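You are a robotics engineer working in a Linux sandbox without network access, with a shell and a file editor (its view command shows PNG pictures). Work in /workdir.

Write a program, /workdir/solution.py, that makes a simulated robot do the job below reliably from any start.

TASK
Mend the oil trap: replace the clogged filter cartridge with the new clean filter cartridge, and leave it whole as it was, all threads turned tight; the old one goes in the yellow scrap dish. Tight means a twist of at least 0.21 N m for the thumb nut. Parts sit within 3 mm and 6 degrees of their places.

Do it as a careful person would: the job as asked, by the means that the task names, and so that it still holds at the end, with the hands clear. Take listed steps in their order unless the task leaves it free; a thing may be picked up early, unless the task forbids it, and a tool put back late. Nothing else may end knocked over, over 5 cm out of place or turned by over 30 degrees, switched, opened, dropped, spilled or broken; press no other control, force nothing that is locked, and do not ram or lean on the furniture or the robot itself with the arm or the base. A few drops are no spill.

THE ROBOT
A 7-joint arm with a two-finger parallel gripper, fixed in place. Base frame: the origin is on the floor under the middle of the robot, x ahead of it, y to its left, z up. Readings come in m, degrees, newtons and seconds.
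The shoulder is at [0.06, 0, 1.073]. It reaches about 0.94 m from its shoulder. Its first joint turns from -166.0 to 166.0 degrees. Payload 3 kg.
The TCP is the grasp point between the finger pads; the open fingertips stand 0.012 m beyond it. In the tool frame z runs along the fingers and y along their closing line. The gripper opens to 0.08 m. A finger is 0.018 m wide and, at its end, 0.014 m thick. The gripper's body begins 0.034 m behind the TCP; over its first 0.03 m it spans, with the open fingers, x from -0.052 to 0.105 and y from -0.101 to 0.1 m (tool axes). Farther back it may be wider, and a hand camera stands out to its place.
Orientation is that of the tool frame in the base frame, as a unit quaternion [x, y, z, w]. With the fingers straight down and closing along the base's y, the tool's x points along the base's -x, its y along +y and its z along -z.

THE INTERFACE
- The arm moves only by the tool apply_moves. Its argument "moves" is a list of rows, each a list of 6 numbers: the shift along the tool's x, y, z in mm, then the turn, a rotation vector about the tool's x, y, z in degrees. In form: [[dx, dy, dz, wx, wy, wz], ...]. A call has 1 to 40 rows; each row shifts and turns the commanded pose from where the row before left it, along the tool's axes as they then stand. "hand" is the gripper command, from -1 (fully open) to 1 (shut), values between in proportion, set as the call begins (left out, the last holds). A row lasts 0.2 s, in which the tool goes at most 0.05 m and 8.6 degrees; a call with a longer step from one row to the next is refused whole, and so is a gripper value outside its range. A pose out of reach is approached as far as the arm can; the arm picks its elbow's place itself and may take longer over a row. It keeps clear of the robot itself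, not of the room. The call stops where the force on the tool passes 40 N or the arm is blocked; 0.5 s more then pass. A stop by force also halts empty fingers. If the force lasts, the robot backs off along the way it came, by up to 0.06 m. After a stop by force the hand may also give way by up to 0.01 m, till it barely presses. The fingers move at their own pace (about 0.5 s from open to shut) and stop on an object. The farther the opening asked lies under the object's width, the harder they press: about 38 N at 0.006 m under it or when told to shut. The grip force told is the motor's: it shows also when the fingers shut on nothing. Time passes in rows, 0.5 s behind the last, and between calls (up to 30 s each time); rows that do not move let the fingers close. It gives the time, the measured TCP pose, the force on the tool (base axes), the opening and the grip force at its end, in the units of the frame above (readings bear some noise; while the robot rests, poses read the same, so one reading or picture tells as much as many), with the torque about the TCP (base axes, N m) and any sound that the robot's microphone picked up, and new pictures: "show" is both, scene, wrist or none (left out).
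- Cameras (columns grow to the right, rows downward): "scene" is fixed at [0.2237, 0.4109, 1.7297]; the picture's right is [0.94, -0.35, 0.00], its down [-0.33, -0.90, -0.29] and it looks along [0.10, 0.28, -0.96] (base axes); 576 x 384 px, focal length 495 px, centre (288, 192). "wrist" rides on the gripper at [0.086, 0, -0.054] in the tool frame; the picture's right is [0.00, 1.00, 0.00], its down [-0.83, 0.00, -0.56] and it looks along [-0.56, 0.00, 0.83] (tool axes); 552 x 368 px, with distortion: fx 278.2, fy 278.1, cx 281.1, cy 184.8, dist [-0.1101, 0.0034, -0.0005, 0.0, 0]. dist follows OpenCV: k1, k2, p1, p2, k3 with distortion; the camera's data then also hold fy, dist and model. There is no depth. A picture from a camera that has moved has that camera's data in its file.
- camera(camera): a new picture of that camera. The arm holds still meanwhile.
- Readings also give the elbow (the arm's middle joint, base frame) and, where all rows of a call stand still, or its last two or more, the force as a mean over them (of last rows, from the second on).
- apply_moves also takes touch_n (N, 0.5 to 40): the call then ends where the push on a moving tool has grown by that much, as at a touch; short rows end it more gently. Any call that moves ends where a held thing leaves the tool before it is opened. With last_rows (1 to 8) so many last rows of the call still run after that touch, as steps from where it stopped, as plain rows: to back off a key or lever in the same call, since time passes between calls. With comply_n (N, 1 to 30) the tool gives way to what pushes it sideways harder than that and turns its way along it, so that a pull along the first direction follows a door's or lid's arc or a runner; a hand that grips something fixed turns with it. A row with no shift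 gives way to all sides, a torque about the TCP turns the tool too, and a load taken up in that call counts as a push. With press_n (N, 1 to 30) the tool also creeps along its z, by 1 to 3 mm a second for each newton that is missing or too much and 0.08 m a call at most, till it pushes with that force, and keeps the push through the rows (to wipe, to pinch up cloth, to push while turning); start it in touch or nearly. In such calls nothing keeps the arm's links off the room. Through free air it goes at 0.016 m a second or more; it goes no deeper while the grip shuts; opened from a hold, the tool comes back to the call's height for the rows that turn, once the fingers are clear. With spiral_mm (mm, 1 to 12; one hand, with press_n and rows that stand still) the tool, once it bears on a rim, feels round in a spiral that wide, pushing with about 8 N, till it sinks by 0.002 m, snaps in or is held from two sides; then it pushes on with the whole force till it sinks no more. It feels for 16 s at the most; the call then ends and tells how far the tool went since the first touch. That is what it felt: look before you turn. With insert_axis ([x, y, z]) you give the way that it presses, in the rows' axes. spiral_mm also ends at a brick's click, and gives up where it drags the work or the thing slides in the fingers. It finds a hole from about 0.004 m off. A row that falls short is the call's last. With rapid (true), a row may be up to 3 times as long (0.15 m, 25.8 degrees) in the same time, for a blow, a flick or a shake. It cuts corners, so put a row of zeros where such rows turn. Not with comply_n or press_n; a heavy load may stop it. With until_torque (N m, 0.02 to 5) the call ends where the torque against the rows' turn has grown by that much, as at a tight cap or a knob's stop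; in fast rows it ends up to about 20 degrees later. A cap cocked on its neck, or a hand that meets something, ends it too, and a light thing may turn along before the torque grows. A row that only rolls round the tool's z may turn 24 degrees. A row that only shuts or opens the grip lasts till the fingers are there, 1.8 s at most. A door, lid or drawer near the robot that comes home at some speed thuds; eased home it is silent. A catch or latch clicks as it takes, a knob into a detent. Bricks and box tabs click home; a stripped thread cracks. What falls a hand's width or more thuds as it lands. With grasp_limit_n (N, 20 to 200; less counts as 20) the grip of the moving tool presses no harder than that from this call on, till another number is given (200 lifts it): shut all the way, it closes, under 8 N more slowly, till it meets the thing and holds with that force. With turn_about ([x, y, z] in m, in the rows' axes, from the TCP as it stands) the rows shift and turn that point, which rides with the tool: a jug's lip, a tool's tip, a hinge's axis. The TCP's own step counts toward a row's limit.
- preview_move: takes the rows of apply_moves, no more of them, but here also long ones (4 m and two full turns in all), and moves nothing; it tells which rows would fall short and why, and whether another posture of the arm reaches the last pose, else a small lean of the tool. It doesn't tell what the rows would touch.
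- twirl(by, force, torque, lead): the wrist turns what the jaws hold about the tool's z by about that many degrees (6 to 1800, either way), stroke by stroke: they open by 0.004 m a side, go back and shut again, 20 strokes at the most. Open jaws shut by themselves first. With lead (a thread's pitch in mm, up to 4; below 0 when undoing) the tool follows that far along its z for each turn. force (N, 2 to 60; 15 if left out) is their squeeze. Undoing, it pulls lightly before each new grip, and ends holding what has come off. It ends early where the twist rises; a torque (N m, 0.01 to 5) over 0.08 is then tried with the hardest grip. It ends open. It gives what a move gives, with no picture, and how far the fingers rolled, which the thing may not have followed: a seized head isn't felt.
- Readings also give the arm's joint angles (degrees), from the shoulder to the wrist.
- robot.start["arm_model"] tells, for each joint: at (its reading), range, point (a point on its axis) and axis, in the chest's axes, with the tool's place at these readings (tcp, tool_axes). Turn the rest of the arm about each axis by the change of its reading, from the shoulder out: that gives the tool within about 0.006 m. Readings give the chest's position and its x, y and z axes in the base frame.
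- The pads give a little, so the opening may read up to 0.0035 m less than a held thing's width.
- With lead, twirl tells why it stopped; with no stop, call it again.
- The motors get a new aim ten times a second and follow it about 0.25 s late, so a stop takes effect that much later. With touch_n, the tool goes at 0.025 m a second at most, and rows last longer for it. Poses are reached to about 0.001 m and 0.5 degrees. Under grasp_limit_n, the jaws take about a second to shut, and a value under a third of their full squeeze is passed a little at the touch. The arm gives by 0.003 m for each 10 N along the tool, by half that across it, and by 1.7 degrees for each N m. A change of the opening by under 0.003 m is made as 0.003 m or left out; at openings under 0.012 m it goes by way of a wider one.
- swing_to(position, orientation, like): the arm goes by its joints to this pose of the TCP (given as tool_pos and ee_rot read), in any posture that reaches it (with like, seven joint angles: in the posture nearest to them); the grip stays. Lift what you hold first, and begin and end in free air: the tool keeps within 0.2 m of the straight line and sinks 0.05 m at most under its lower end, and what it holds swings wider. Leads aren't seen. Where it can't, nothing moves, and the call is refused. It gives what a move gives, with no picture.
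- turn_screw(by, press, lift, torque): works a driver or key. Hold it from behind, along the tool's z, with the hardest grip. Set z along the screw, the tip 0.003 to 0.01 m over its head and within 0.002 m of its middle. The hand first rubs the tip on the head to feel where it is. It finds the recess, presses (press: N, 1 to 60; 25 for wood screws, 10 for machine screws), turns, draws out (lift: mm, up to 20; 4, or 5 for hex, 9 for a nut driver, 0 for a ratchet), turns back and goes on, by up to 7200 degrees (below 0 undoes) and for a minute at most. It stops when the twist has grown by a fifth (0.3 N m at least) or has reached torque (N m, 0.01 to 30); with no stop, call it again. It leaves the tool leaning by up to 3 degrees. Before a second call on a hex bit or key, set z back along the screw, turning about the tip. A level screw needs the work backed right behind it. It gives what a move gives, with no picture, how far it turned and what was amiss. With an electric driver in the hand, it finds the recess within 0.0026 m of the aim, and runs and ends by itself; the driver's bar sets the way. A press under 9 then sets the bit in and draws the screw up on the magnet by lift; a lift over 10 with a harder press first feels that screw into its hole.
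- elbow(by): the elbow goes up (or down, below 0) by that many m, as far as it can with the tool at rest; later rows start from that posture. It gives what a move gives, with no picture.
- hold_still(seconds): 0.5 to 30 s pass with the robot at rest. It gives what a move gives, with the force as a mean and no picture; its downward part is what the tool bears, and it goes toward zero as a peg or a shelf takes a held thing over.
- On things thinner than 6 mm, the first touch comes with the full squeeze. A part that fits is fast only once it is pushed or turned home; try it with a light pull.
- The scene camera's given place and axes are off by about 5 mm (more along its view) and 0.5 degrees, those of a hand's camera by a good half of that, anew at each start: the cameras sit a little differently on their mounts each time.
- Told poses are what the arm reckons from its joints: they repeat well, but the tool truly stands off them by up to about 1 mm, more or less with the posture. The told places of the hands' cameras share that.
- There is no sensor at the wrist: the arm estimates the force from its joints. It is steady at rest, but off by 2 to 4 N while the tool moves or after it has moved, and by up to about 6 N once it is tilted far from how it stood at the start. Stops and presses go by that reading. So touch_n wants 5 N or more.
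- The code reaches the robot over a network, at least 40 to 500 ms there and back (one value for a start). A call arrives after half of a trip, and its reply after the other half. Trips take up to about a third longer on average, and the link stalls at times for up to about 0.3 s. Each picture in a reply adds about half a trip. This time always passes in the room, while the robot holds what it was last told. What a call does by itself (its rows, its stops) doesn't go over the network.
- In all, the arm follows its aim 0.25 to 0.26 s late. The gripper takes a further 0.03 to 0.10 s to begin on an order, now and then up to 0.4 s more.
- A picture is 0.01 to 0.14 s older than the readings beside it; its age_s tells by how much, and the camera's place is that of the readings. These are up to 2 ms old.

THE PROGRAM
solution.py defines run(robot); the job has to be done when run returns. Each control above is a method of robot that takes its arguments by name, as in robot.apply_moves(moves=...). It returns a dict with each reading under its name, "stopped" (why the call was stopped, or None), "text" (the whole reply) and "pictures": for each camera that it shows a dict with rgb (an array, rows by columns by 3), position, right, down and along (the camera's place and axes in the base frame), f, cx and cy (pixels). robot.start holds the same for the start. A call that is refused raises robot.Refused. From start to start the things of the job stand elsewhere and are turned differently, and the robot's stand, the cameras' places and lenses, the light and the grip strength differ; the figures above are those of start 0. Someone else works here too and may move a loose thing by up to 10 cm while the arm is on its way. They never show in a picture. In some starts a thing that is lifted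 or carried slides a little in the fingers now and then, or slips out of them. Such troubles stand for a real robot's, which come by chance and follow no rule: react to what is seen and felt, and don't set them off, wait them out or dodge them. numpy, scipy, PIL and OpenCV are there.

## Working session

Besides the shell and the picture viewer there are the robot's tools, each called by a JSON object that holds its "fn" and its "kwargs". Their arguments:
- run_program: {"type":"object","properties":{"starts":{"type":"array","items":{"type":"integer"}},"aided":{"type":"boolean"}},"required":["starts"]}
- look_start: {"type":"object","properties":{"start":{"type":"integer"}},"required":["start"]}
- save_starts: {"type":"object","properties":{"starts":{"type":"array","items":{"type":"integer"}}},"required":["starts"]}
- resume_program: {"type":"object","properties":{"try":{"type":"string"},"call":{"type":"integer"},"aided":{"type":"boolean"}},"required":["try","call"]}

Start 0 reads:
time_s: 0.0
tool_pos: [0.0958, 0.3737, 1.0607]
ee_rot: [-0.001, 1.0, -0.001, 0.0]
wrist_force: [-0.3, 0.0, 0.2]
moment: [0.0, -0.03, -0.01]
width: 0.0799
grip_force: 0.0
joint angles: [75.6, -30.3, 8.4, 149.9, 4.8, 60.3, 80.4]
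elbow: [0.026, -0.0829, 1.387]
chest position: [0.0001, 0.0, 1.073]
chest axes: [[1.0, 0.0, 0.0], [0.0, 1.0, 0.0], [0.0, 0.0, 1.0]]
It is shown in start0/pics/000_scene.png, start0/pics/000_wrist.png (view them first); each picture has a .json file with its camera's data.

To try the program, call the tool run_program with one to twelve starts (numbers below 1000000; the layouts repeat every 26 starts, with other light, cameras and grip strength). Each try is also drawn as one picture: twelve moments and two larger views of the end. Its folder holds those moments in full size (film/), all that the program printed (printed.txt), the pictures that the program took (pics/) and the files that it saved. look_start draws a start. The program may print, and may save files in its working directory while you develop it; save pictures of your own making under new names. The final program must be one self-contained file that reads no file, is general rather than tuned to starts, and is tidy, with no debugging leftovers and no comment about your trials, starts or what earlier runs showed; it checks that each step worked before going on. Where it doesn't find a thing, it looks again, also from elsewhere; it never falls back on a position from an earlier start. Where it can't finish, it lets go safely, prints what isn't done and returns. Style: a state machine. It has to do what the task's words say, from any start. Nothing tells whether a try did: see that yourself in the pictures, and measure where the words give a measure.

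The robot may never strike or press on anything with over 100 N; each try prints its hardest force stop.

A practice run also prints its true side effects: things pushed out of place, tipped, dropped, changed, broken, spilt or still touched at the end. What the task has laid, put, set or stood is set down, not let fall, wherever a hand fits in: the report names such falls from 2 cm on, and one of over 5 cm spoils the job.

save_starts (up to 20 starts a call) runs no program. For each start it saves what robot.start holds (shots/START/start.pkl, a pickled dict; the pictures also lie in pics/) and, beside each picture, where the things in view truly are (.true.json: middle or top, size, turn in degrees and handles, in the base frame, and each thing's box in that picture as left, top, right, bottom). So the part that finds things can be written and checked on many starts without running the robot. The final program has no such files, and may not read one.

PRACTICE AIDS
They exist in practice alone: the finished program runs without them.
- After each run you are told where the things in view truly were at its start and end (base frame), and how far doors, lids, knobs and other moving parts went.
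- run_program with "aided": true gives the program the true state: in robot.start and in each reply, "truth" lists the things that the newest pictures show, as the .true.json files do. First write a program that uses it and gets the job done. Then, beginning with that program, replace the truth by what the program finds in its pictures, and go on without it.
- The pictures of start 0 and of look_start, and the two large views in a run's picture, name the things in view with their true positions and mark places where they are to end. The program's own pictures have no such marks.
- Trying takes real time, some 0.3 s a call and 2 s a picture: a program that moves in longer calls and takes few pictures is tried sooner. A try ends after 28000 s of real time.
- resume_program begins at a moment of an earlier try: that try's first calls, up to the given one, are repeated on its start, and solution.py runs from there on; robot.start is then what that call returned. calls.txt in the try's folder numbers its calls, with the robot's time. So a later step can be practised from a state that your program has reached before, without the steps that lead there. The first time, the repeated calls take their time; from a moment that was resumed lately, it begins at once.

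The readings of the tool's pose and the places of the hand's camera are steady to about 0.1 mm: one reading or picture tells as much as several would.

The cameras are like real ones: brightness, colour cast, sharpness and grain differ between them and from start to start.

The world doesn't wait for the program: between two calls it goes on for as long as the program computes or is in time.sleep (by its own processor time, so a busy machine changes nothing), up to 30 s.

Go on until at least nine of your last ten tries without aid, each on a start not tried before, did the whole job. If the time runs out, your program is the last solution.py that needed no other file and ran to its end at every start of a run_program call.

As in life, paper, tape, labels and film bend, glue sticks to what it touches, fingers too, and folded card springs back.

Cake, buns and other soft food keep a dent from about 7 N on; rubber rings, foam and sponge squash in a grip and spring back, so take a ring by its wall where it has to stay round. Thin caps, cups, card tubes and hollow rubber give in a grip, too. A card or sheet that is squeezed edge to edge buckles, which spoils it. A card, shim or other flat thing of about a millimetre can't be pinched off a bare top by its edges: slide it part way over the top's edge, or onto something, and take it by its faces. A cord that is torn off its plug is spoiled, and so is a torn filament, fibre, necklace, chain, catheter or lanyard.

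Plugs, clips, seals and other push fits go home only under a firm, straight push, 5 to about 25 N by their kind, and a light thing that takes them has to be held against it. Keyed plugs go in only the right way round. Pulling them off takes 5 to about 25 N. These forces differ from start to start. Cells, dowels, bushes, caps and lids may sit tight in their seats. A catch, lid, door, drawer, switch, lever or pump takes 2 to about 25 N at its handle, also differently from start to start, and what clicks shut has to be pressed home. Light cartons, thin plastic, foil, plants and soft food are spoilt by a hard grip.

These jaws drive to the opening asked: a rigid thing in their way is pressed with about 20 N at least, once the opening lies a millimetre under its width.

```bash
cd /workdir && ls -laR . | head -50 && cat start0/pics/*.json
```

```text
.:
total 16
drwxr-xr-x  4 agent agent 4096 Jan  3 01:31 .
drwxr-xr-x 22 root  root  4096 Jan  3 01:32 ..
drwxr-xr-x  2 agent agent 4096 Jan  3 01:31 pics
drwxr-xr-x  3 agent agent 4096 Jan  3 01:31 start0

./pics:
total 8
drwxr-xr-x 2 agent agent 4096 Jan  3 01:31 .
drwxr-xr-x 4 agent agent 4096 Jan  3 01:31 ..

./start0:
total 12
drwxr-xr-x 3 agent agent 4096 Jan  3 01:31 .
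drwxr-xr-x 4 agent agent 4096 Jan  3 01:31 ..
drwxr-xr-x 2 agent agent 4096 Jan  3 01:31 pics

./start0/pics:
total 636
drwxr-xr-x 2 agent agent   4096 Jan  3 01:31 .
drwxr-xr-x 3 agent agent   4096 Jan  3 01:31 ..
-rw-r--r-- 1 agent agent    198 Jan  1  1970 000_scene.json
-rw-r--r-- 1 agent agent 374578 Jan  1  1970 000_scene.png
-rw-r--r-- 1 agent agent    272 Jan  1  1970 000_wrist.json
-rw-r--r-- 1 agent agent 255136 Jan  1  1970 000_wrist.png
{"position": [0.2237, 0.4109, 1.7297], "right": [0.9373, -0.3486, 0.0], "down": [-0.3332, -0.8958, -0.2942], "along": [0.1026, 0.2758, -0.9557], "f": 495.1, "cx": 288.0, "cy": 192.0, "age_s": 0.042}{"position": [0.0101, 0.3732, 1.1145], "right": [-0.0001, 1.0, -0.0025], "down": [0.8266, 0.0014, 0.5629], "along": [0.5629, -0.0019, -0.8266], "f": 278.2, "cx": 281.1, "cy": 184.8, "fy": 278.1, "dist": [-0.1101, 0.0034, -0.0005, 0.0, 0], "model": "radial", "age_s": 0.04}
```

View /workdir/start0/pics/000_scene.png

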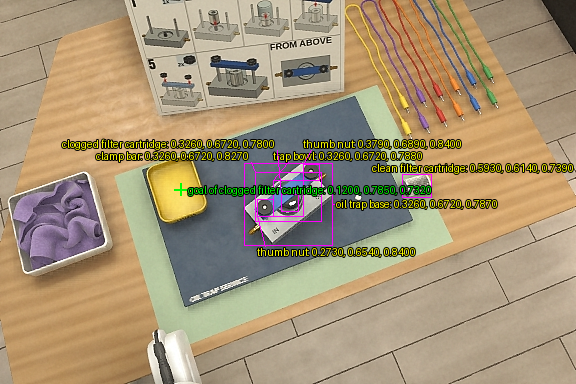

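View /workdir/start0/pics/000_wrist.png

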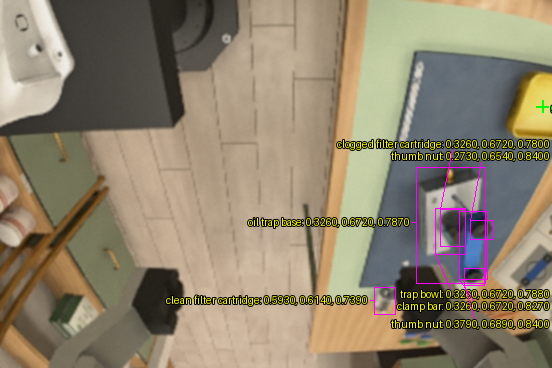

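{"fn": "save_starts", "kwargs": {"starts": [0,1,2,3,4,5,6,7,8,9,10,11,12,13,14,15,16,17,18,19]}}

```text
shots/0: start.pkl, pics/000_scene.true.json, pics/000_wrist.true.json
shots/1: start.pkl, pics/000_scene.true.json, pics/000_wrist.true.json
shots/2: start.pkl, pics/000_scene.true.json, pics/000_wrist.true.json
shots/3: start.pkl, pics/000_scene.true.json, pics/000_wrist.true.json
shots/4: start.pkl, pics/000_scene.true.json, pics/000_wrist.true.json
shots/5: start.pkl, pics/000_scene.true.json, pics/000_wrist.true.json
shots/6: start.pkl, pics/000_scene.true.json, pics/000_wrist.true.json
shots/7: start.pkl, pics/000_scene.true.json, pics/000_wrist.true.json
shots/8: start.pkl, pics/000_scene.true.json, pics/000_wrist.true.json
shots/9: start.pkl, pics/000_scene.true.json, pics/000_wrist.true.json
shots/10: start.pkl, pics/000_scene.true.json, pics/000_wrist.true.json
shots/11: start.pkl, pics/000_scene.true.json, pics/000_wrist.true.json
shots/12: start.pkl, pics/000_scene.true.json, pics/000_wrist.true.json
shots/13: start.pkl, pics/000_scene.true.json, pics/000_wrist.true.json
shots/14: start.pkl, pics/000_scene.true.json, pics/000_wrist.true.json
shots/15: start.pkl, pics/000_scene.true.json, pics/000_wrist.true.json
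shots/16: start.pkl, pics/000_scene.true.json, pics/000_wrist.true.json
shots/17: start.pkl, pics/000_scene.true.json, pics/000_wrist.true.json
shots/18: start.pkl, pics/000_scene.true.json, pics/000_wrist.true.json
shots/19: start.pkl, pics/000_scene.true.json, pics/000_wrist.true.json
```

{"fn": "look_start", "kwargs": {"start": 1}}

```text
time_s: 0.0
tool_pos: [0.1867, 0.4332, 1.0971]
ee_rot: [0.0, 1.0, -0.001, 0.0]
wrist_force: [0.0, 0.0, 0.0]
moment: [0.0, -0.01, 0.0]
width: 0.08
grip_force: 0.0
joint angles: [72.8, -17.7, 0.8, 133.8, 0.2, 64.0, 73.5]
elbow: [0.0539, -0.016, 1.399]
chest position: [0.0002, -0.0, 1.0729]
chest axes: [[1.0, 0.0, 0.0], [0.0, 1.0, 0.0], [0.0, 0.0, 1.0]]
pictures: runs/002_start1/pics/000_scene.png, runs/002_start1/pics/000_wrist.png
```

```bash
cd /workdir && ls -R shots/0 && cat shots/0/pics/000_scene.true.json && python3 -c "
import pickle
d=pickle.load(open('shots/0/start.pkl','rb'))
for k,v in d.items():
    if k=='pictures':
        for c,p in v.items(): print(c,{a:(b if a!='rgb' else b.shape) for a,b in p.items()})
    else: print(k,v)
"; nproc; free -g; python3 -V; pip list 2>/dev/null
```

```text
shots/0:
pics
start.pkl

shots/0/pics:
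000_scene.json
000_scene.png
000_scene.true.json
000_wrist.json
000_wrist.png
000_wrist.true.json
{"time_s": 0.0, "things": [{"name": "oil trap base", "centre": [0.326, 0.672, 0.787], "size": [0.202, 0.092, 0.117], "yaw": 18.0, "tilt": 0, "foot_top_z": [0.728, 0.845], "box": [244, 163, 332, 245]}, {"name": "clean filter cartridge", "centre": [0.593, 0.614, 0.739], "size": [0.038, 0.038, 0.05], "yaw": 86.0, "tilt": 90, "foot_top_z": [0.712, 0.766], "box": [402, 174, 431, 197]}, {"name": "trap bowl", "centre": [0.326, 0.672, 0.788], "size": [0.058, 0.058, 0.066], "yaw": 18.0, "tilt": 0, "foot_top_z": [0.755, 0.821], "box": [273, 180, 303, 216]}, {"name": "clamp bar", "centre": [0.326, 0.672, 0.827], "size": [0.142, 0.026, 0.012], "yaw": 18.0, "tilt": 0, "foot_top_z": [0.821, 0.833], "box": [255, 172, 321, 221]}, {"name": "thumb nut", "centre": [0.273, 0.654, 0.84], "size": [0.029, 0.029, 0.015], "yaw": 18.0, "tilt": 0, "foot_top_z": [0.833, 0.848], "box": [257, 199, 273, 216]}, {"name": "thumb nut", "centre": [0.379, 0.689, 0.84], "size": [0.029, 0.029, 0.015], "yaw": 18.0, "tilt": 0, "foot_top_z": [0.833, 0.848], "box": [303, 164, 319, 180]}, {"name": "clogged filter cartridge", "centre": [0.326, 0.672, 0.78], "size": [0.038, 0.038, 0.05], "yaw": 18.0, "tilt": 0, "foot_top_z": [0.755, 0.805], "box": [281, 194, 298, 211]}, {"name": "yellow scrap dish", "top": [0.12, 0.785, 0.732], "size": [0.09, 0.12], "yaw": 0.0}]}stopped None
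text time_s: 0.0
tool_pos: [0.0958, 0.3737, 1.0607]
ee_rot: [-0.001, 1.0, -0.001, 0.0]
wrist_force: [-0.3, 0.0, 0.2]
moment: [0.0, -0.03, -0.01]
width: 0.0799
grip_force: 0.0
joint angles: [75.6, -30.3, 8.4, 149.9, 4.8, 60.3, 80.4]
elbow: [0.026, -0.0829, 1.387]
chest position: [0.0001, 0.0, 1.073]
chest axes: [[1.0, 0.0, 0.0], [0.0, 1.0, 0.0], [0.0, 0.0, 1.0]]
time_s 0.0
tool_pos [0.0958, 0.3737, 1.0607]
ee_rot [-0.001, 1.0, -0.001, 0.0]
wrist_force [-0.3, 0.0, 0.2]
moment [0.0, -0.03, -0.01]
width 0.0799
grip_force 0.0
joint angles [75.6, -30.3, 8.4, 149.9, 4.8, 60.3, 80.4]
elbow [0.026, -0.0829, 1.387]
chest position [0.0001, 0.0, 1.073]
chest axes [[1.0, 0.0, 0.0], [0.0, 1.0, 0.0], [0.0, 0.0, 1.0]]
scene {'position': array([0.2237, 0.4109, 1.7297]), 'right': array([ 0.9373, -0.3486,  0.    ]), 'down': array([-0.3332, -0.8958, -0.2942]), 'along': array([ 0.1026,  0.2758, -0.9557]), 'f': 495.1, 'cx': 288.0, 'cy': 192.0, 'age_s': 0.042, 'rgb': (384, 576, 3)}
wrist {'position': array([0.0101, 0.3732, 1.1145]), 'right': array([-1.0e-04,  1.0e+00, -2.5e-03]), 'down': array([0.8266, 0.0014, 0.5629]), 'along': array([ 0.5629, -0.0019, -0.8266]), 'f': 278.2, 'cx': 281.1, 'cy': 184.8, 'fy': 278.1, 'dist': array([-0.1101,  0.0034, -0.0005,  0.    ,  0.    ]), 'model': 'radial', 'age_s': 0.04, 'rgb': (368, 552, 3)}
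arm_model {'at': [75.59, -30.29, 8.42, 149.86, 4.84, 60.35, 80.38], 'range': [[-164.0, 164.0], [-99.0, 99.0], [-164.0, 164.0], [6.0, 174.0], [-164.0, 164.0], [-33.0, 179.0], [-209.0, 119.0]], 'point': [[0.06, 0.0, 0.0], [0.06, 0.0, 0.0], [0.0203, -0.1544, 0.2729], [0.0262, -0.0831, 0.314], [0.0813, 0.287, 0.1949], [0.0813, 0.287, 0.1949], [0.0959, 0.3736, 0.0877]], 'axis': [[0.0, 0.0, 1.0], [-0.9686, 0.2488, 0.0], [-0.1255, -0.4886, 0.8635], [-0.9896, 0.1236, -0.0739], [0.144, 0.8562, -0.4961], [-0.9862, 0.1656, -0.0005], [0.0003, -0.0017, -1.0]], 'slides': [False, False, False, False, False, False, False], 'tcp': [0.0959, 0.3735, -0.0123], 'tool_axes': [[-1.0, -0.0015, -0.0003], [-0.0015, 1.0, -0.0017], [0.0003, -0.0017, -1.0]]}
2
               total        used        free      shared  buff/cache   available
Mem:               3           0           3           0           0           3
Swap:              0           0           0
Python 3.13.15
```

View /workdir/runs/002_start1/pics/000_scene.png

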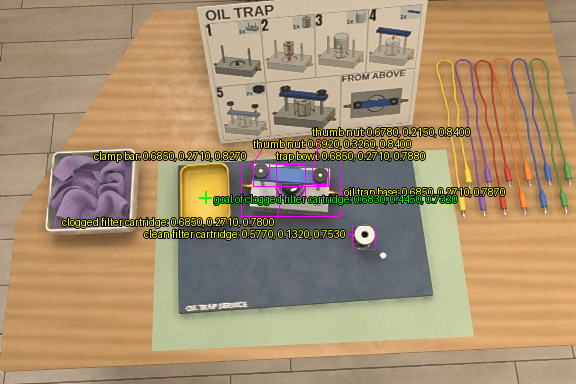

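```bash
cd /workdir && cat > /tmp/summ.py <<'E'
import json,pickle,sys,glob,os
import numpy as np
for s in sorted(int(os.path.basename(p)) for p in glob.glob('shots/*')):
    t=json.load(open(f'shots/{s}/pics/000_scene.true.json'))
    d=pickle.load(open(f'shots/{s}/start.pkl','rb'))
    print('==',s,d['tool_pos'],d['pictures']['scene']['position'],d['pictures']['scene']['f'])
    for th in t['things']:
        if th['name'] in('thumb nut','clamp bar','trap bowl','clogged filter cartridge') and s>1: continue
        print('   ',{k:v for k,v in th.items() if k!='box'})
E
python3 /tmp/summ.py
python3 -c "
import pickle,cv2,numpy as np
for g in range(4):
    ims=[pickle.load(open(f'shots/{s}/start.pkl','rb'))['pictures']['scene']['rgb'] for s in range(g*6,min(20,g*6+6))]
    while len(ims)<6: ims.append(ims[0]*0)
    im=np.vstack([np.hstack(ims[:3]),np.hstack(ims[3:])])
    cv2.imwrite(f'/tmp/m{g}.png',im[:,:,::-1])
"
```

```text
== 0 [0.0958, 0.3737, 1.0607] [0.2237 0.4109 1.7297] 495.1
    {'name': 'oil trap base', 'centre': [0.326, 0.672, 0.787], 'size': [0.202, 0.092, 0.117], 'yaw': 18.0, 'tilt': 0, 'foot_top_z': [0.728, 0.845]}
    {'name': 'clean filter cartridge', 'centre': [0.593, 0.614, 0.739], 'size': [0.038, 0.038, 0.05], 'yaw': 86.0, 'tilt': 90, 'foot_top_z': [0.712, 0.766]}
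    {'name': 'trap bowl', 'centre': [0.326, 0.672, 0.788], 'size': [0.058, 0.058, 0.066], 'yaw': 18.0, 'tilt': 0, 'foot_top_z': [0.755, 0.821]}
    {'name': 'clamp bar', 'centre': [0.326, 0.672, 0.827], 'size': [0.142, 0.026, 0.012], 'yaw': 18.0, 'tilt': 0, 'foot_top_z': [0.821, 0.833]}
    {'name': 'thumb nut', 'centre': [0.273, 0.654, 0.84], 'size': [0.029, 0.029, 0.015], 'yaw': 18.0, 'tilt': 0, 'foot_top_z': [0.833, 0.848]}
    {'name': 'thumb nut', 'centre': [0.379, 0.689, 0.84], 'size': [0.029, 0.029, 0.015], 'yaw': 18.0, 'tilt': 0, 'foot_top_z': [0.833, 0.848]}
    {'name': 'clogged filter cartridge', 'centre': [0.326, 0.672, 0.78], 'size': [0.038, 0.038, 0.05], 'yaw': 18.0, 'tilt': 0, 'foot_top_z': [0.755, 0.805]}
    {'name': 'yellow scrap dish', 'top': [0.12, 0.785, 0.732], 'size': [0.09, 0.12], 'yaw': 0.0}
== 1 [0.1867, 0.4332, 1.0971] [0.3421 0.2865 1.7779] 527.5
    {'name': 'oil trap base', 'centre': [0.685, 0.271, 0.787], 'size': [0.202, 0.092, 0.117], 'yaw': -97.0, 'tilt': 0, 'foot_top_z': [0.728, 0.845]}
    {'name': 'clean filter cartridge', 'centre': [0.577, 0.132, 0.753], 'size': [0.038, 0.038, 0.05], 'yaw': 123.0, 'tilt': 0, 'foot_top_z': [0.728, 0.778]}
    {'name': 'trap bowl', 'centre': [0.685, 0.271, 0.788], 'size': [0.058, 0.058, 0.066], 'yaw': -97.0, 'tilt': 0, 'foot_top_z': [0.755, 0.821]}
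    {'name': 'clamp bar', 'centre': [0.685, 0.271, 0.827], 'size': [0.142, 0.026, 0.012], 'yaw': -97.0, 'tilt': 0, 'foot_top_z': [0.821, 0.833]}
    {'name': 'thumb nut', 'centre': [0.692, 0.326, 0.84], 'size': [0.029, 0.029, 0.015], 'yaw': -97.0, 'tilt': 0, 'foot_top_z': [0.833, 0.848]}
    {'name': 'thumb nut', 'centre': [0.678, 0.215, 0.84], 'size': [0.029, 0.029, 0.015], 'yaw': -97.0, 'tilt': 0, 'foot_top_z': [0.833, 0.848]}
    {'name': 'clogged filter cartridge', 'centre': [0.685, 0.271, 0.78], 'size': [0.038, 0.038, 0.05], 'yaw': -97.0, 'tilt': 0, 'foot_top_z': [0.755, 0.805]}
    {'name': 'yellow scrap dish', 'top': [0.683, 0.445, 0.732], 'size': [0.09, 0.12], 'yaw': -88.0}
== 2 [-0.1596, 0.4584, 1.1076] [0.8396 0.4759 1.4916] 419.8
    {'name': 'oil trap base', 'centre': [0.321, 0.637, 0.787], 'size': [0.202, 0.092, 0.117], 'yaw': -12.0, 'tilt': 0, 'foot_top_z': [0.728, 0.845]}
    {'name': 'clean filter cartridge', 'centre': [0.505, 0.746, 0.753], 'size': [0.038, 0.038, 0.05], 'yaw': 67.0, 'tilt': 0, 'foot_top_z': [0.728, 0.778]}
    {'name': 'yellow scrap dish', 'top': [0.179, 0.787, 0.732], 'size': [0.09, 0.12], 'yaw': 0.0}
== 3 [0.2279, 0.3758, 1.0828] [0.4371 0.4401 1.6998] 527.5
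    {'name': 'oil trap base', 'centre': [0.285, 0.557, 0.787], 'size': [0.202, 0.092, 0.117], 'yaw': -1.0, 'tilt': 0, 'foot_top_z': [0.728, 0.845]}
    {'name': 'clean filter cartridge', 'centre': [0.468, 0.573, 0.753], 'size': [0.038, 0.038, 0.05], 'yaw': 62.0, 'tilt': 0, 'foot_top_z': [0.728, 0.778]}
    {'name': 'yellow scrap dish', 'top': [0.18, 0.689, 0.732], 'size': [0.09, 0.12], 'yaw': 2.0}
== 4 [0.3015, 0.4708, 1.0303] [0.334  0.4827 1.7018] 527.5
    {'name': 'oil trap base', 'centre': [0.354, 0.747, 0.787], 'size': [0.202, 0.092, 0.117], 'yaw': 49.0, 'tilt': 0, 'foot_top_z': [0.728, 0.845]}
    {'name': 'clean filter cartridge', 'centre': [0.544, 0.683, 0.753], 'size': [0.038, 0.038, 0.05], 'yaw': -111.0, 'tilt': 0, 'foot_top_z': [0.728, 0.778]}
    {'name': 'yellow scrap dish', 'top': [0.141, 0.796, 0.732], 'size': [0.09, 0.12], 'yaw': -3.0}
    {'name': 'parts board', 'centre': [0.327, 0.707, 0.727], 'size': [0.5, 0.31, 0.014], 'yaw': -3.0, 'tilt': 0, 'foot_top_z': [0.72, 0.734]}
== 5 [0.3339, 0.4487, 1.0698] [0.4652 0.4517 1.6858] 489.4
    {'name': 'oil trap base', 'centre': [0.513, 0.654, 0.787], 'size': [0.202, 0.092, 0.117], 'yaw': -20.0, 'tilt': 0, 'foot_top_z': [0.728, 0.845]}
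    {'name': 'clean filter cartridge', 'centre': [0.561, 0.538, 0.753], 'size': [0.038, 0.038, 0.05], 'yaw': -23.0, 'tilt': 0, 'foot_top_z': [0.728, 0.778]}
    {'name': 'yellow scrap dish', 'top': [0.261, 0.699, 0.732], 'size': [0.09, 0.12], 'yaw': -4.0}
    {'name': 'parts board', 'centre': [0.445, 0.605, 0.727], 'size': [0.5, 0.31, 0.014], 'yaw': -4.0, 'tilt': 0, 'foot_top_z': [0.72, 0.734]}
    {'name': 'scrap dish', 'centre': [0.261, 0.699, 0.74], 'size': [0.1, 0.13, 0.024], 'yaw': -4.0, 'tilt': 0, 'foot_top_z': [0.728, 0.752]}
== 6 [0.3692, 0.1068, 1.1077] [0.4677 0.2415 1.7576] 527.5
    {'name': 'oil trap base', 'centre': [0.455, 0.636, 0.787], 'size': [0.202, 0.092, 0.117], 'yaw': 13.0, 'tilt': 0, 'foot_top_z': [0.728, 0.845]}
    {'name': 'clean filter cartridge', 'centre': [0.465, 0.477, 0.753], 'size': [0.038, 0.038, 0.05], 'yaw': 121.0, 'tilt': 0, 'foot_top_z': [0.728, 0.778]}
    {'name': 'yellow scrap dish', 'top': [0.195, 0.552, 0.732], 'size': [0.09, 0.12], 'yaw': -101.0}
== 7 [0.4106, 0.2804, 1.0738] [0.4434 0.4981 1.7591] 527.5
    {'name': 'oil trap base', 'centre': [0.365, 0.655, 0.787], 'size': [0.202, 0.092, 0.117], 'yaw': 5.0, 'tilt': 0, 'foot_top_z': [0.728, 0.845]}
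    {'name': 'clean filter cartridge', 'centre': [0.527, 0.696, 0.753], 'size': [0.038, 0.038, 0.05], 'yaw': 139.0, 'tilt': 0, 'foot_top_z': [0.728, 0.778]}
    {'name': 'yellow scrap dish', 'top': [0.16, 0.773, 0.732], 'size': [0.09, 0.12], 'yaw': 3.0}
== 8 [0.4223, 0.3367, 1.0992] [0.0239 0.482  1.7133] 527.5
    {'name': 'oil trap base', 'centre': [0.288, 0.678, 0.787], 'size': [0.202, 0.092, 0.117], 'yaw': -50.0, 'tilt': 0, 'foot_top_z': [0.728, 0.845]}
    {'name': 'clean filter cartridge', 'centre': [0.176, 0.634, 0.753], 'size': [0.038, 0.038, 0.05], 'yaw': -81.0, 'tilt': 0, 'foot_top_z': [0.728, 0.778]}
    {'name': 'yellow scrap dish', 'top': [0.094, 0.747, 0.732], 'size': [0.09, 0.12], 'yaw': 129.0}
    {'name': 'red toner plug', 'centre': [0.503, 0.405, 0.726], 'size': [0.012, 0.012, 0.052], 'yaw': 135.0, 'tilt': 90, 'foot_top_z': [0.72, 0.733]}
    {'name': 'purple toner plug', 'centre': [0.473, 0.435, 0.726], 'size': [0.012, 0.012, 0.052], 'yaw': 135.0, 'tilt': 90, 'foot_top_z': [0.72, 0.732]}
    {'name': 'orange toner plug', 'centre': [0.533, 0.375, 0.726], 'size': [0.012, 0.012, 0.052], 'yaw': 135.0, 'tilt': 90, 'foot_top_z': [0.72, 0.732]}
    {'name': 'yellow toner plug', 'centre': [0.443, 0.465, 0.726], 'size': [0.012, 0.012, 0.052], 'yaw': 135.0, 'tilt': 90, 'foot_top_z': [0.72, 0.732]}
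    {'name': 'blue toner plug', 'centre': [0.563, 0.345, 0.726], 'size': [0.012, 0.012, 0.052], 'yaw': 135.0, 'tilt': 90, 'foot_top_z': [0.72, 0.733]}
    {'name': 'purple toner plug', 'centre': [0.53, 0.462, 0.726], 'size': [0.012, 0.012, 0.052], 'yaw': 135.0, 'tilt': 90, 'foot_top_z': [0.72, 0.732]}
    {'name': 'red toner plug', 'centre': [0.56, 0.432, 0.726], 'size': [0.012, 0.012, 0.052], 'yaw': 135.0, 'tilt': 90, 'foot_top_z': [0.72, 0.733]}
    {'name': 'green toner plug', 'centre': [0.593, 0.315, 0.726], 'size': [0.012, 0.012, 0.052], 'yaw': 135.0, 'tilt': 90, 'foot_top_z': [0.72, 0.733]}
== 9 [0.3861, 0.2941, 1.064] [0.4665 0.4529 1.722 ] 527.5
    {'name': 'oil trap base', 'centre': [0.464, 0.682, 0.787], 'size': [0.202, 0.092, 0.117], 'yaw': -9.0, 'tilt': 0, 'foot_top_z': [0.728, 0.845]}
    {'name': 'clean filter cartridge', 'centre': [0.532, 0.589, 0.753], 'size': [0.038, 0.038, 0.05], 'yaw': -91.0, 'tilt': 0, 'foot_top_z': [0.728, 0.778]}
    {'name': 'yellow scrap dish', 'top': [0.256, 0.648, 0.732], 'size': [0.09, 0.12], 'yaw': -10.0}
== 10 [-0.2093, 0.5122, 1.0663] [0.6414 0.4038 1.4753] 508.9
    {'name': 'oil trap base', 'centre': [0.282, 0.757, 0.787], 'size': [0.202, 0.092, 0.117], 'yaw': 31.0, 'tilt': 0, 'foot_top_z': [0.728, 0.845]}
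    {'name': 'clean filter cartridge', 'centre': [0.183, 0.624, 0.753], 'size': [0.038, 0.038, 0.05], 'yaw': -13.0, 'tilt': 0, 'foot_top_z': [0.728, 0.778]}
    {'name': 'yellow scrap dish', 'top': [0.047, 0.761, 0.732], 'size': [0.09, 0.12], 'yaw': -124.0}
    {'name': 'purple face towel', 'centre': [-0.276, 0.8, 0.743], 'corners': [[-0.344, 0.872, 0.736], [-0.354, 0.728, 0.728], [-0.197, 0.722, 0.739], [-0.199, 0.868, 0.741]], 'top_z': 0.779, 'own_corners': [[-0.354, 0.728, 0.728], [-0.197, 0.722, 0.739], [-0.205, 0.864, 0.753], [-0.332, 0.816, 0.763]], 'lies_open': 0.29}
    {'name': 'white towel dish', 'centre': [-0.275, 0.8, 0.74], 'size': [0.17, 0.17, 0.04], 'yaw': 0.0, 'tilt': 0, 'foot_top_z': [0.72, 0.76]}
== 11 [0.0875, 0.3745, 1.0493] [0.1023 0.1418 1.5845] 527.5
    {'name': 'oil trap base', 'centre': [0.457, 0.556, 0.787], 'size': [0.202, 0.092, 0.117], 'yaw': -21.0, 'tilt': 0, 'foot_top_z': [0.728, 0.845]}
    {'name': 'clean filter cartridge', 'centre': [0.708, 0.581, 0.753], 'size': [0.038, 0.038, 0.05], 'yaw': -162.0, 'tilt': 0, 'foot_top_z': [0.728, 0.778]}
    {'name': 'yellow scrap dish', 'top': [0.27, 0.685, 0.732], 'size': [0.09, 0.12], 'yaw': 0.0}
== 12 [0.4441, -0.0362, 1.0973] [0.3633 0.1322 1.6722] 527.5
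    {'name': 'oil trap base', 'centre': [0.783, 0.106, 0.787], 'size': [0.202, 0.092, 0.117], 'yaw': -42.0, 'tilt': 0, 'foot_top_z': [0.728, 0.845]}
    {'name': 'clean filter cartridge', 'centre': [0.764, -0.023, 0.753], 'size': [0.038, 0.038, 0.05], 'yaw': 145.0, 'tilt': 0, 'foot_top_z': [0.728, 0.778]}
    {'name': 'yellow scrap dish', 'top': [0.603, 0.283, 0.732], 'size': [0.09, 0.12], 'yaw': -110.0}
== 13 [0.0455, 0.5494, 1.1085] [0.2282 0.4041 1.7023] 527.5
    {'name': 'oil trap base', 'centre': [0.456, 0.605, 0.787], 'size': [0.202, 0.092, 0.117], 'yaw': -7.0, 'tilt': 0, 'foot_top_z': [0.728, 0.845]}
    {'name': 'clean filter cartridge', 'centre': [0.607, 0.562, 0.753], 'size': [0.038, 0.038, 0.05], 'yaw': 125.0, 'tilt': 0, 'foot_top_z': [0.728, 0.778]}
    {'name': 'yellow scrap dish', 'top': [0.251, 0.696, 0.732], 'size': [0.09, 0.12], 'yaw': -4.0}
    {'name': 'purple face towel', 'centre': [-0.026, 0.7, 0.743], 'corners': [[-0.093, 0.772, 0.736], [-0.104, 0.628, 0.728], [0.053, 0.622, 0.739], [0.052, 0.768, 0.741]], 'top_z': 0.779, 'own_corners': [[-0.104, 0.628, 0.728], [0.053, 0.622, 0.739], [0.045, 0.764, 0.753], [-0.082, 0.716, 0.763]], 'lies_open': 0.29}
    {'name': 'white towel dish', 'centre': [-0.025, 0.7, 0.74], 'size': [0.17, 0.17, 0.04], 'yaw': 0.0, 'tilt': 0, 'foot_top_z': [0.72, 0.76]}
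== 14 [0.3481, 0.4324, 1.0208] [0.2814 0.5038 1.6999] 527.5
    {'name': 'oil trap base', 'centre': [0.289, 0.762, 0.787], 'size': [0.202, 0.092, 0.117], 'yaw': 25.0, 'tilt': 0, 'foot_top_z': [0.728, 0.845]}
    {'name': 'clean filter cartridge', 'centre': [0.465, 0.68, 0.753], 'size': [0.038, 0.038, 0.05], 'yaw': 125.0, 'tilt': 0, 'foot_top_z': [0.728, 0.778]}
    {'name': 'yellow scrap dish', 'top': [0.07, 0.785, 0.732], 'size': [0.09, 0.12], 'yaw': 0.0}
    {'name': 'parts board', 'centre': [0.26, 0.705, 0.727], 'size': [0.5, 0.31, 0.014], 'yaw': 0.0, 'tilt': 0, 'foot_top_z': [0.72, 0.734]}
== 15 [0.0967, 0.4316, 1.0671] [0.1086 0.3864 1.6196] 527.5
    {'name': 'oil trap base', 'centre': [0.358, 0.683, 0.787], 'size': [0.202, 0.092, 0.117], 'yaw': -14.0, 'tilt': 0, 'foot_top_z': [0.728, 0.845]}
    {'name': 'clean filter cartridge', 'centre': [0.287, 0.541, 0.753], 'size': [0.038, 0.038, 0.05], 'yaw': -119.0, 'tilt': 0, 'foot_top_z': [0.728, 0.778]}
    {'name': 'yellow scrap dish', 'top': [0.158, 0.685, 0.732], 'size': [0.09, 0.12], 'yaw': 171.0}
    {'name': 'parts board', 'centre': [0.262, 0.613, 0.727], 'size': [0.5, 0.31, 0.014], 'yaw': -2.0, 'tilt': 0, 'foot_top_z': [0.72, 0.734]}
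    {'name': 'scrap dish', 'centre': [0.158, 0.685, 0.74], 'size': [0.1, 0.13, 0.024], 'yaw': 171.0, 'tilt': 0, 'foot_top_z': [0.728, 0.752]}
== 16 [-0.1399, 0.4828, 1.0835] [0.039  0.3297 2.0617] 527.5
    {'name': 'oil trap base', 'centre': [0.271, 0.58, 0.787], 'size': [0.202, 0.092, 0.117], 'yaw': 6.0, 'tilt': 0, 'foot_top_z': [0.728, 0.845]}
    {'name': 'clean filter cartridge', 'centre': [0.487, 0.657, 0.753], 'size': [0.038, 0.038, 0.05], 'yaw': -83.0, 'tilt': 0, 'foot_top_z': [0.728, 0.778]}
    {'name': 'yellow scrap dish', 'top': [0.129, 0.736, 0.732], 'size': [0.09, 0.12], 'yaw': -1.0}
    {'name': 'purple face towel', 'centre': [-0.126, 0.75, 0.743], 'corners': [[-0.194, 0.822, 0.736], [-0.204, 0.678, 0.728], [-0.047, 0.672, 0.739], [-0.049, 0.818, 0.741]], 'top_z': 0.779, 'own_corners': [[-0.204, 0.678, 0.728], [-0.047, 0.672, 0.739], [-0.055, 0.814, 0.753], [-0.182, 0.766, 0.763]], 'lies_open': 0.29}
    {'name': 'white towel dish', 'centre': [-0.125, 0.75, 0.74], 'size': [0.17, 0.17, 0.04], 'yaw': 0.0, 'tilt': 0, 'foot_top_z': [0.72, 0.76]}
== 17 [-0.1232, 0.532, 1.0612] [0.131  0.4302 1.7464] 527.5
    {'name': 'oil trap base', 'centre': [0.339, 0.714, 0.787], 'size': [0.202, 0.092, 0.117], 'yaw': 27.0, 'tilt': 0, 'foot_top_z': [0.728, 0.845]}
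    {'name': 'clean filter cartridge', 'centre': [0.589, 0.585, 0.753], 'size': [0.038, 0.038, 0.05], 'yaw': 166.0, 'tilt': 0, 'foot_top_z': [0.728, 0.778]}
    {'name': 'yellow scrap dish', 'top': [0.145, 0.722, 0.732], 'size': [0.09, 0.12], 'yaw': 4.0}
    {'name': 'purple face towel', 'centre': [-0.076, 0.75, 0.743], 'corners': [[-0.143, 0.822, 0.736], [-0.154, 0.678, 0.728], [0.003, 0.672, 0.739], [0.002, 0.818, 0.741]], 'top_z': 0.779, 'own_corners': [[-0.154, 0.678, 0.728], [0.003, 0.672, 0.739], [-0.005, 0.814, 0.753], [-0.132, 0.766, 0.763]], 'lies_open': 0.29}
    {'name': 'white towel dish', 'centre': [-0.075, 0.75, 0.74], 'size': [0.17, 0.17, 0.04], 'yaw': 0.0, 'tilt': 0, 'foot_top_z': [0.72, 0.76]}
== 18 [-0.1924, 0.3625, 1.1062] [0.1814 0.4629 1.8507] 527.5
    {'name': 'oil trap base', 'centre': [0.241, 0.7, 0.787], 'size': [0.202, 0.092, 0.117], 'yaw': -29.0, 'tilt': 0, 'foot_top_z': [0.728, 0.845]}
    {'name': 'clean filter cartridge', 'centre': [0.485, 0.679, 0.753], 'size': [0.038, 0.038, 0.05], 'yaw': -95.0, 'tilt': 0, 'foot_top_z': [0.728, 0.778]}
    {'name': 'yellow scrap dish', 'top': [0.069, 0.846, 0.732], 'size': [0.09, 0.12], 'yaw': -2.0}
== 19 [0.1614, 0.3614, 1.0326] [0.4699 0.4582 1.7146] 527.5
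    {'name': 'oil trap base', 'centre': [0.354, 0.68, 0.787], 'size': [0.202, 0.092, 0.117], 'yaw': 37.0, 'tilt': 0, 'foot_top_z': [0.728, 0.845]}
    {'name': 'clean filter cartridge', 'centre': [0.538, 0.716, 0.753], 'size': [0.038, 0.038, 0.05], 'yaw': -4.0, 'tilt': 0, 'foot_top_z': [0.728, 0.778]}
    {'name': 'yellow scrap dish', 'top': [0.163, 0.798, 0.732], 'size': [0.09, 0.12], 'yaw': -4.0}
```

{"fn": "save_starts", "kwargs": {"starts": [20,21,22,23,24,25]}}

```text
shots/20: start.pkl, pics/000_scene.true.json, pics/000_wrist.true.json
shots/21: start.pkl, pics/000_scene.true.json, pics/000_wrist.true.json
shots/22: start.pkl, pics/000_scene.true.json, pics/000_wrist.true.json
shots/23: start.pkl, pics/000_scene.true.json, pics/000_wrist.true.json
shots/24: start.pkl, pics/000_scene.true.json, pics/000_wrist.true.json
shots/25: start.pkl, pics/000_scene.true.json, pics/000_wrist.true.json
```

View /tmp/m0.png

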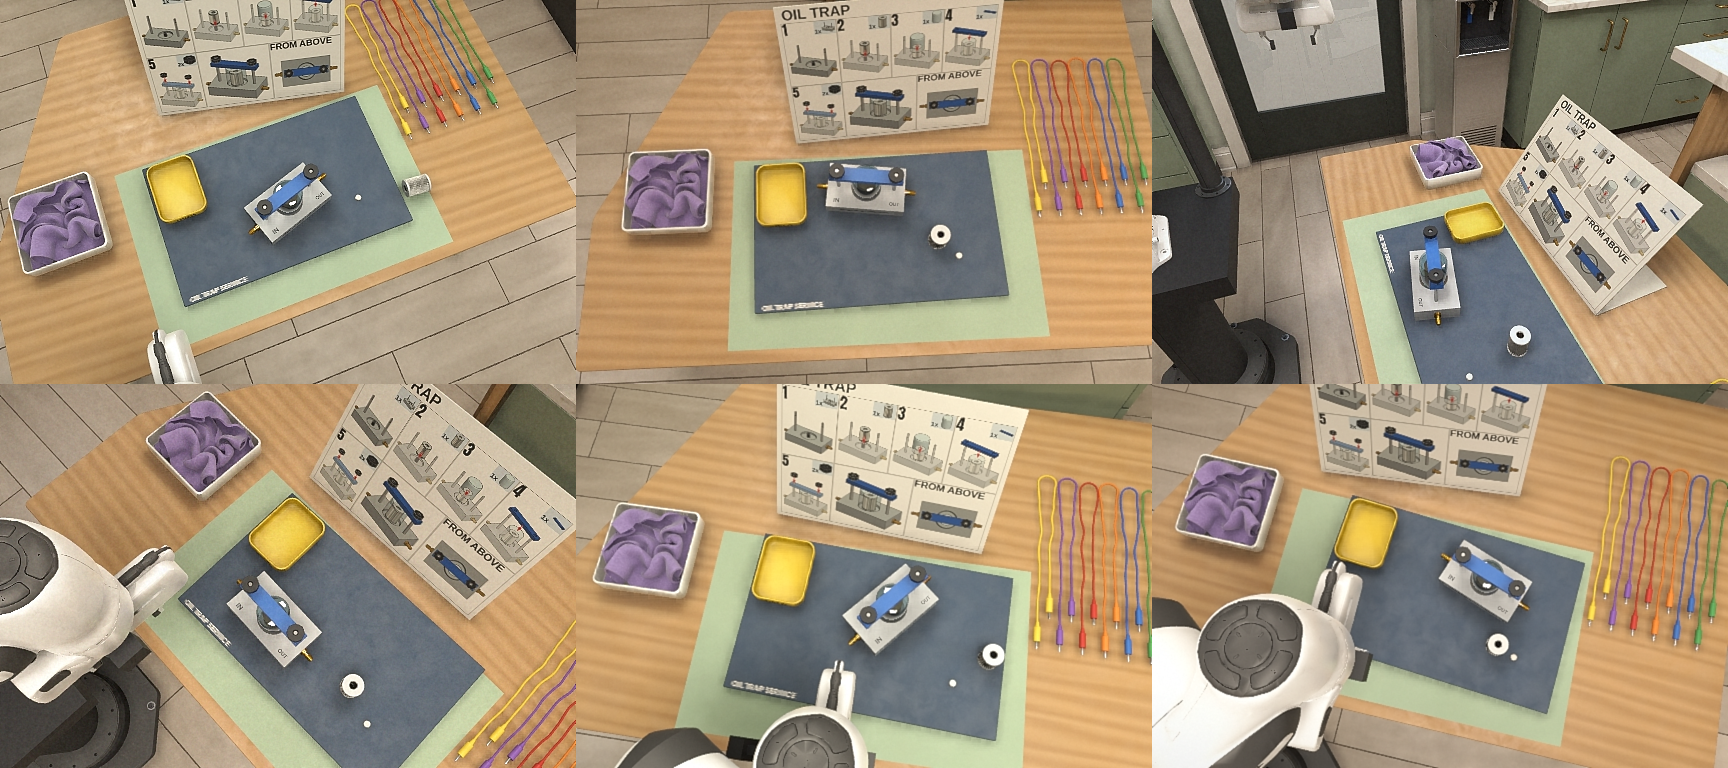

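```bash
cd /workdir && python3 /tmp/summ.py | grep -v toner | grep -v towel | sed -n '/== 20/,$p'
python3 -c "
import pickle,cv2,numpy as np
for g in range(5):
    ims=[pickle.load(open(f'shots/{s}/start.pkl','rb'))['pictures']['scene']['rgb'] for s in range(g*6,min(26,g*6+6))]
    while len(ims)<6: ims.append(ims[0]*0)
    im=np.vstack([np.hstack(ims[:3]),np.hstack(ims[3:])])
    cv2.imwrite(f'/tmp/m{g}.png',im[:,:,::-1])
im=pickle.load(open('shots/1/start.pkl','rb'))['pictures']['scene']['rgb']
cv2.imwrite('/tmp/z.png',cv2.resize(im[0:270,170:450,::-1],None,fx=4,fy=4,interpolation=cv2.INTER_CUBIC))
"
```

```text
== 20 [0.3896, 0.376, 1.0943] [0.929  0.5335 1.4463] 513.2
    {'name': 'oil trap base', 'centre': [0.457, 0.666, 0.787], 'size': [0.202, 0.092, 0.117], 'yaw': 14.0, 'tilt': 0, 'foot_top_z': [0.728, 0.845]}
    {'name': 'clean filter cartridge', 'centre': [0.555, 0.537, 0.753], 'size': [0.038, 0.038, 0.05], 'yaw': 138.0, 'tilt': 0, 'foot_top_z': [0.728, 0.778]}
    {'name': 'yellow scrap dish', 'top': [0.229, 0.599, 0.732], 'size': [0.09, 0.12], 'yaw': -146.0}
    {'name': 'parts board', 'centre': [0.31, 0.605, 0.727], 'size': [0.5, 0.31, 0.014], 'yaw': 0.0, 'tilt': 0, 'foot_top_z': [0.72, 0.734]}
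== 21 [0.4435, 0.292, 1.0946] [0.8572 0.0574 1.3316] 527.5
    {'name': 'oil trap base', 'centre': [0.403, 0.566, 0.787], 'size': [0.202, 0.092, 0.117], 'yaw': 14.0, 'tilt': 0, 'foot_top_z': [0.728, 0.845]}
    {'name': 'clean filter cartridge', 'centre': [0.279, 0.454, 0.753], 'size': [0.038, 0.038, 0.05], 'yaw': 54.0, 'tilt': 0, 'foot_top_z': [0.728, 0.778]}
    {'name': 'yellow scrap dish', 'top': [0.145, 0.456, 0.732], 'size': [0.09, 0.12], 'yaw': -16.0}
== 22 [0.4194, 0.2524, 1.0678] [0.6252 0.4041 1.742 ] 527.5
    {'name': 'oil trap base', 'centre': [0.42, 0.642, 0.787], 'size': [0.202, 0.092, 0.117], 'yaw': -5.0, 'tilt': 0, 'foot_top_z': [0.728, 0.845]}
    {'name': 'clean filter cartridge', 'centre': [0.612, 0.68, 0.753], 'size': [0.038, 0.038, 0.05], 'yaw': -132.0, 'tilt': 0, 'foot_top_z': [0.728, 0.778]}
    {'name': 'yellow scrap dish', 'top': [0.332, 0.759, 0.732], 'size': [0.09, 0.12], 'yaw': -90.0}
== 23 [0.4811, 0.2209, 1.0944] [0.0888 0.4102 1.7351] 527.5
    {'name': 'oil trap base', 'centre': [0.379, 0.703, 0.787], 'size': [0.202, 0.092, 0.117], 'yaw': -3.0, 'tilt': 0, 'foot_top_z': [0.728, 0.845]}
    {'name': 'clean filter cartridge', 'centre': [0.477, 0.559, 0.753], 'size': [0.038, 0.038, 0.05], 'yaw': -130.0, 'tilt': 0, 'foot_top_z': [0.728, 0.778]}
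    {'name': 'yellow scrap dish', 'top': [0.187, 0.7, 0.732], 'size': [0.09, 0.12], 'yaw': -1.0}
== 24 [-0.114, 0.4482, 1.0815] [0.2128 0.5061 1.76  ] 490.0
    {'name': 'oil trap base', 'centre': [0.242, 0.685, 0.787], 'size': [0.202, 0.092, 0.117], 'yaw': -19.0, 'tilt': 0, 'foot_top_z': [0.728, 0.845]}
    {'name': 'clean filter cartridge', 'centre': [0.44, 0.648, 0.753], 'size': [0.038, 0.038, 0.05], 'yaw': 71.0, 'tilt': 0, 'foot_top_z': [0.728, 0.778]}
    {'name': 'yellow scrap dish', 'top': [0.047, 0.793, 0.732], 'size': [0.09, 0.12], 'yaw': 0.0}
== 25 [0.3882, 0.2324, 1.0245] [0.3429 0.3485 1.7354] 513.2
    {'name': 'oil trap base', 'centre': [0.261, 0.606, 0.787], 'size': [0.202, 0.092, 0.117], 'yaw': 34.0, 'tilt': 0, 'foot_top_z': [0.728, 0.845]}
    {'name': 'clean filter cartridge', 'centre': [0.488, 0.582, 0.753], 'size': [0.038, 0.038, 0.05], 'yaw': -1.0, 'tilt': 0, 'foot_top_z': [0.728, 0.778]}
    {'name': 'yellow scrap dish', 'top': [0.061, 0.729, 0.732], 'size': [0.09, 0.12], 'yaw': 1.0}
```

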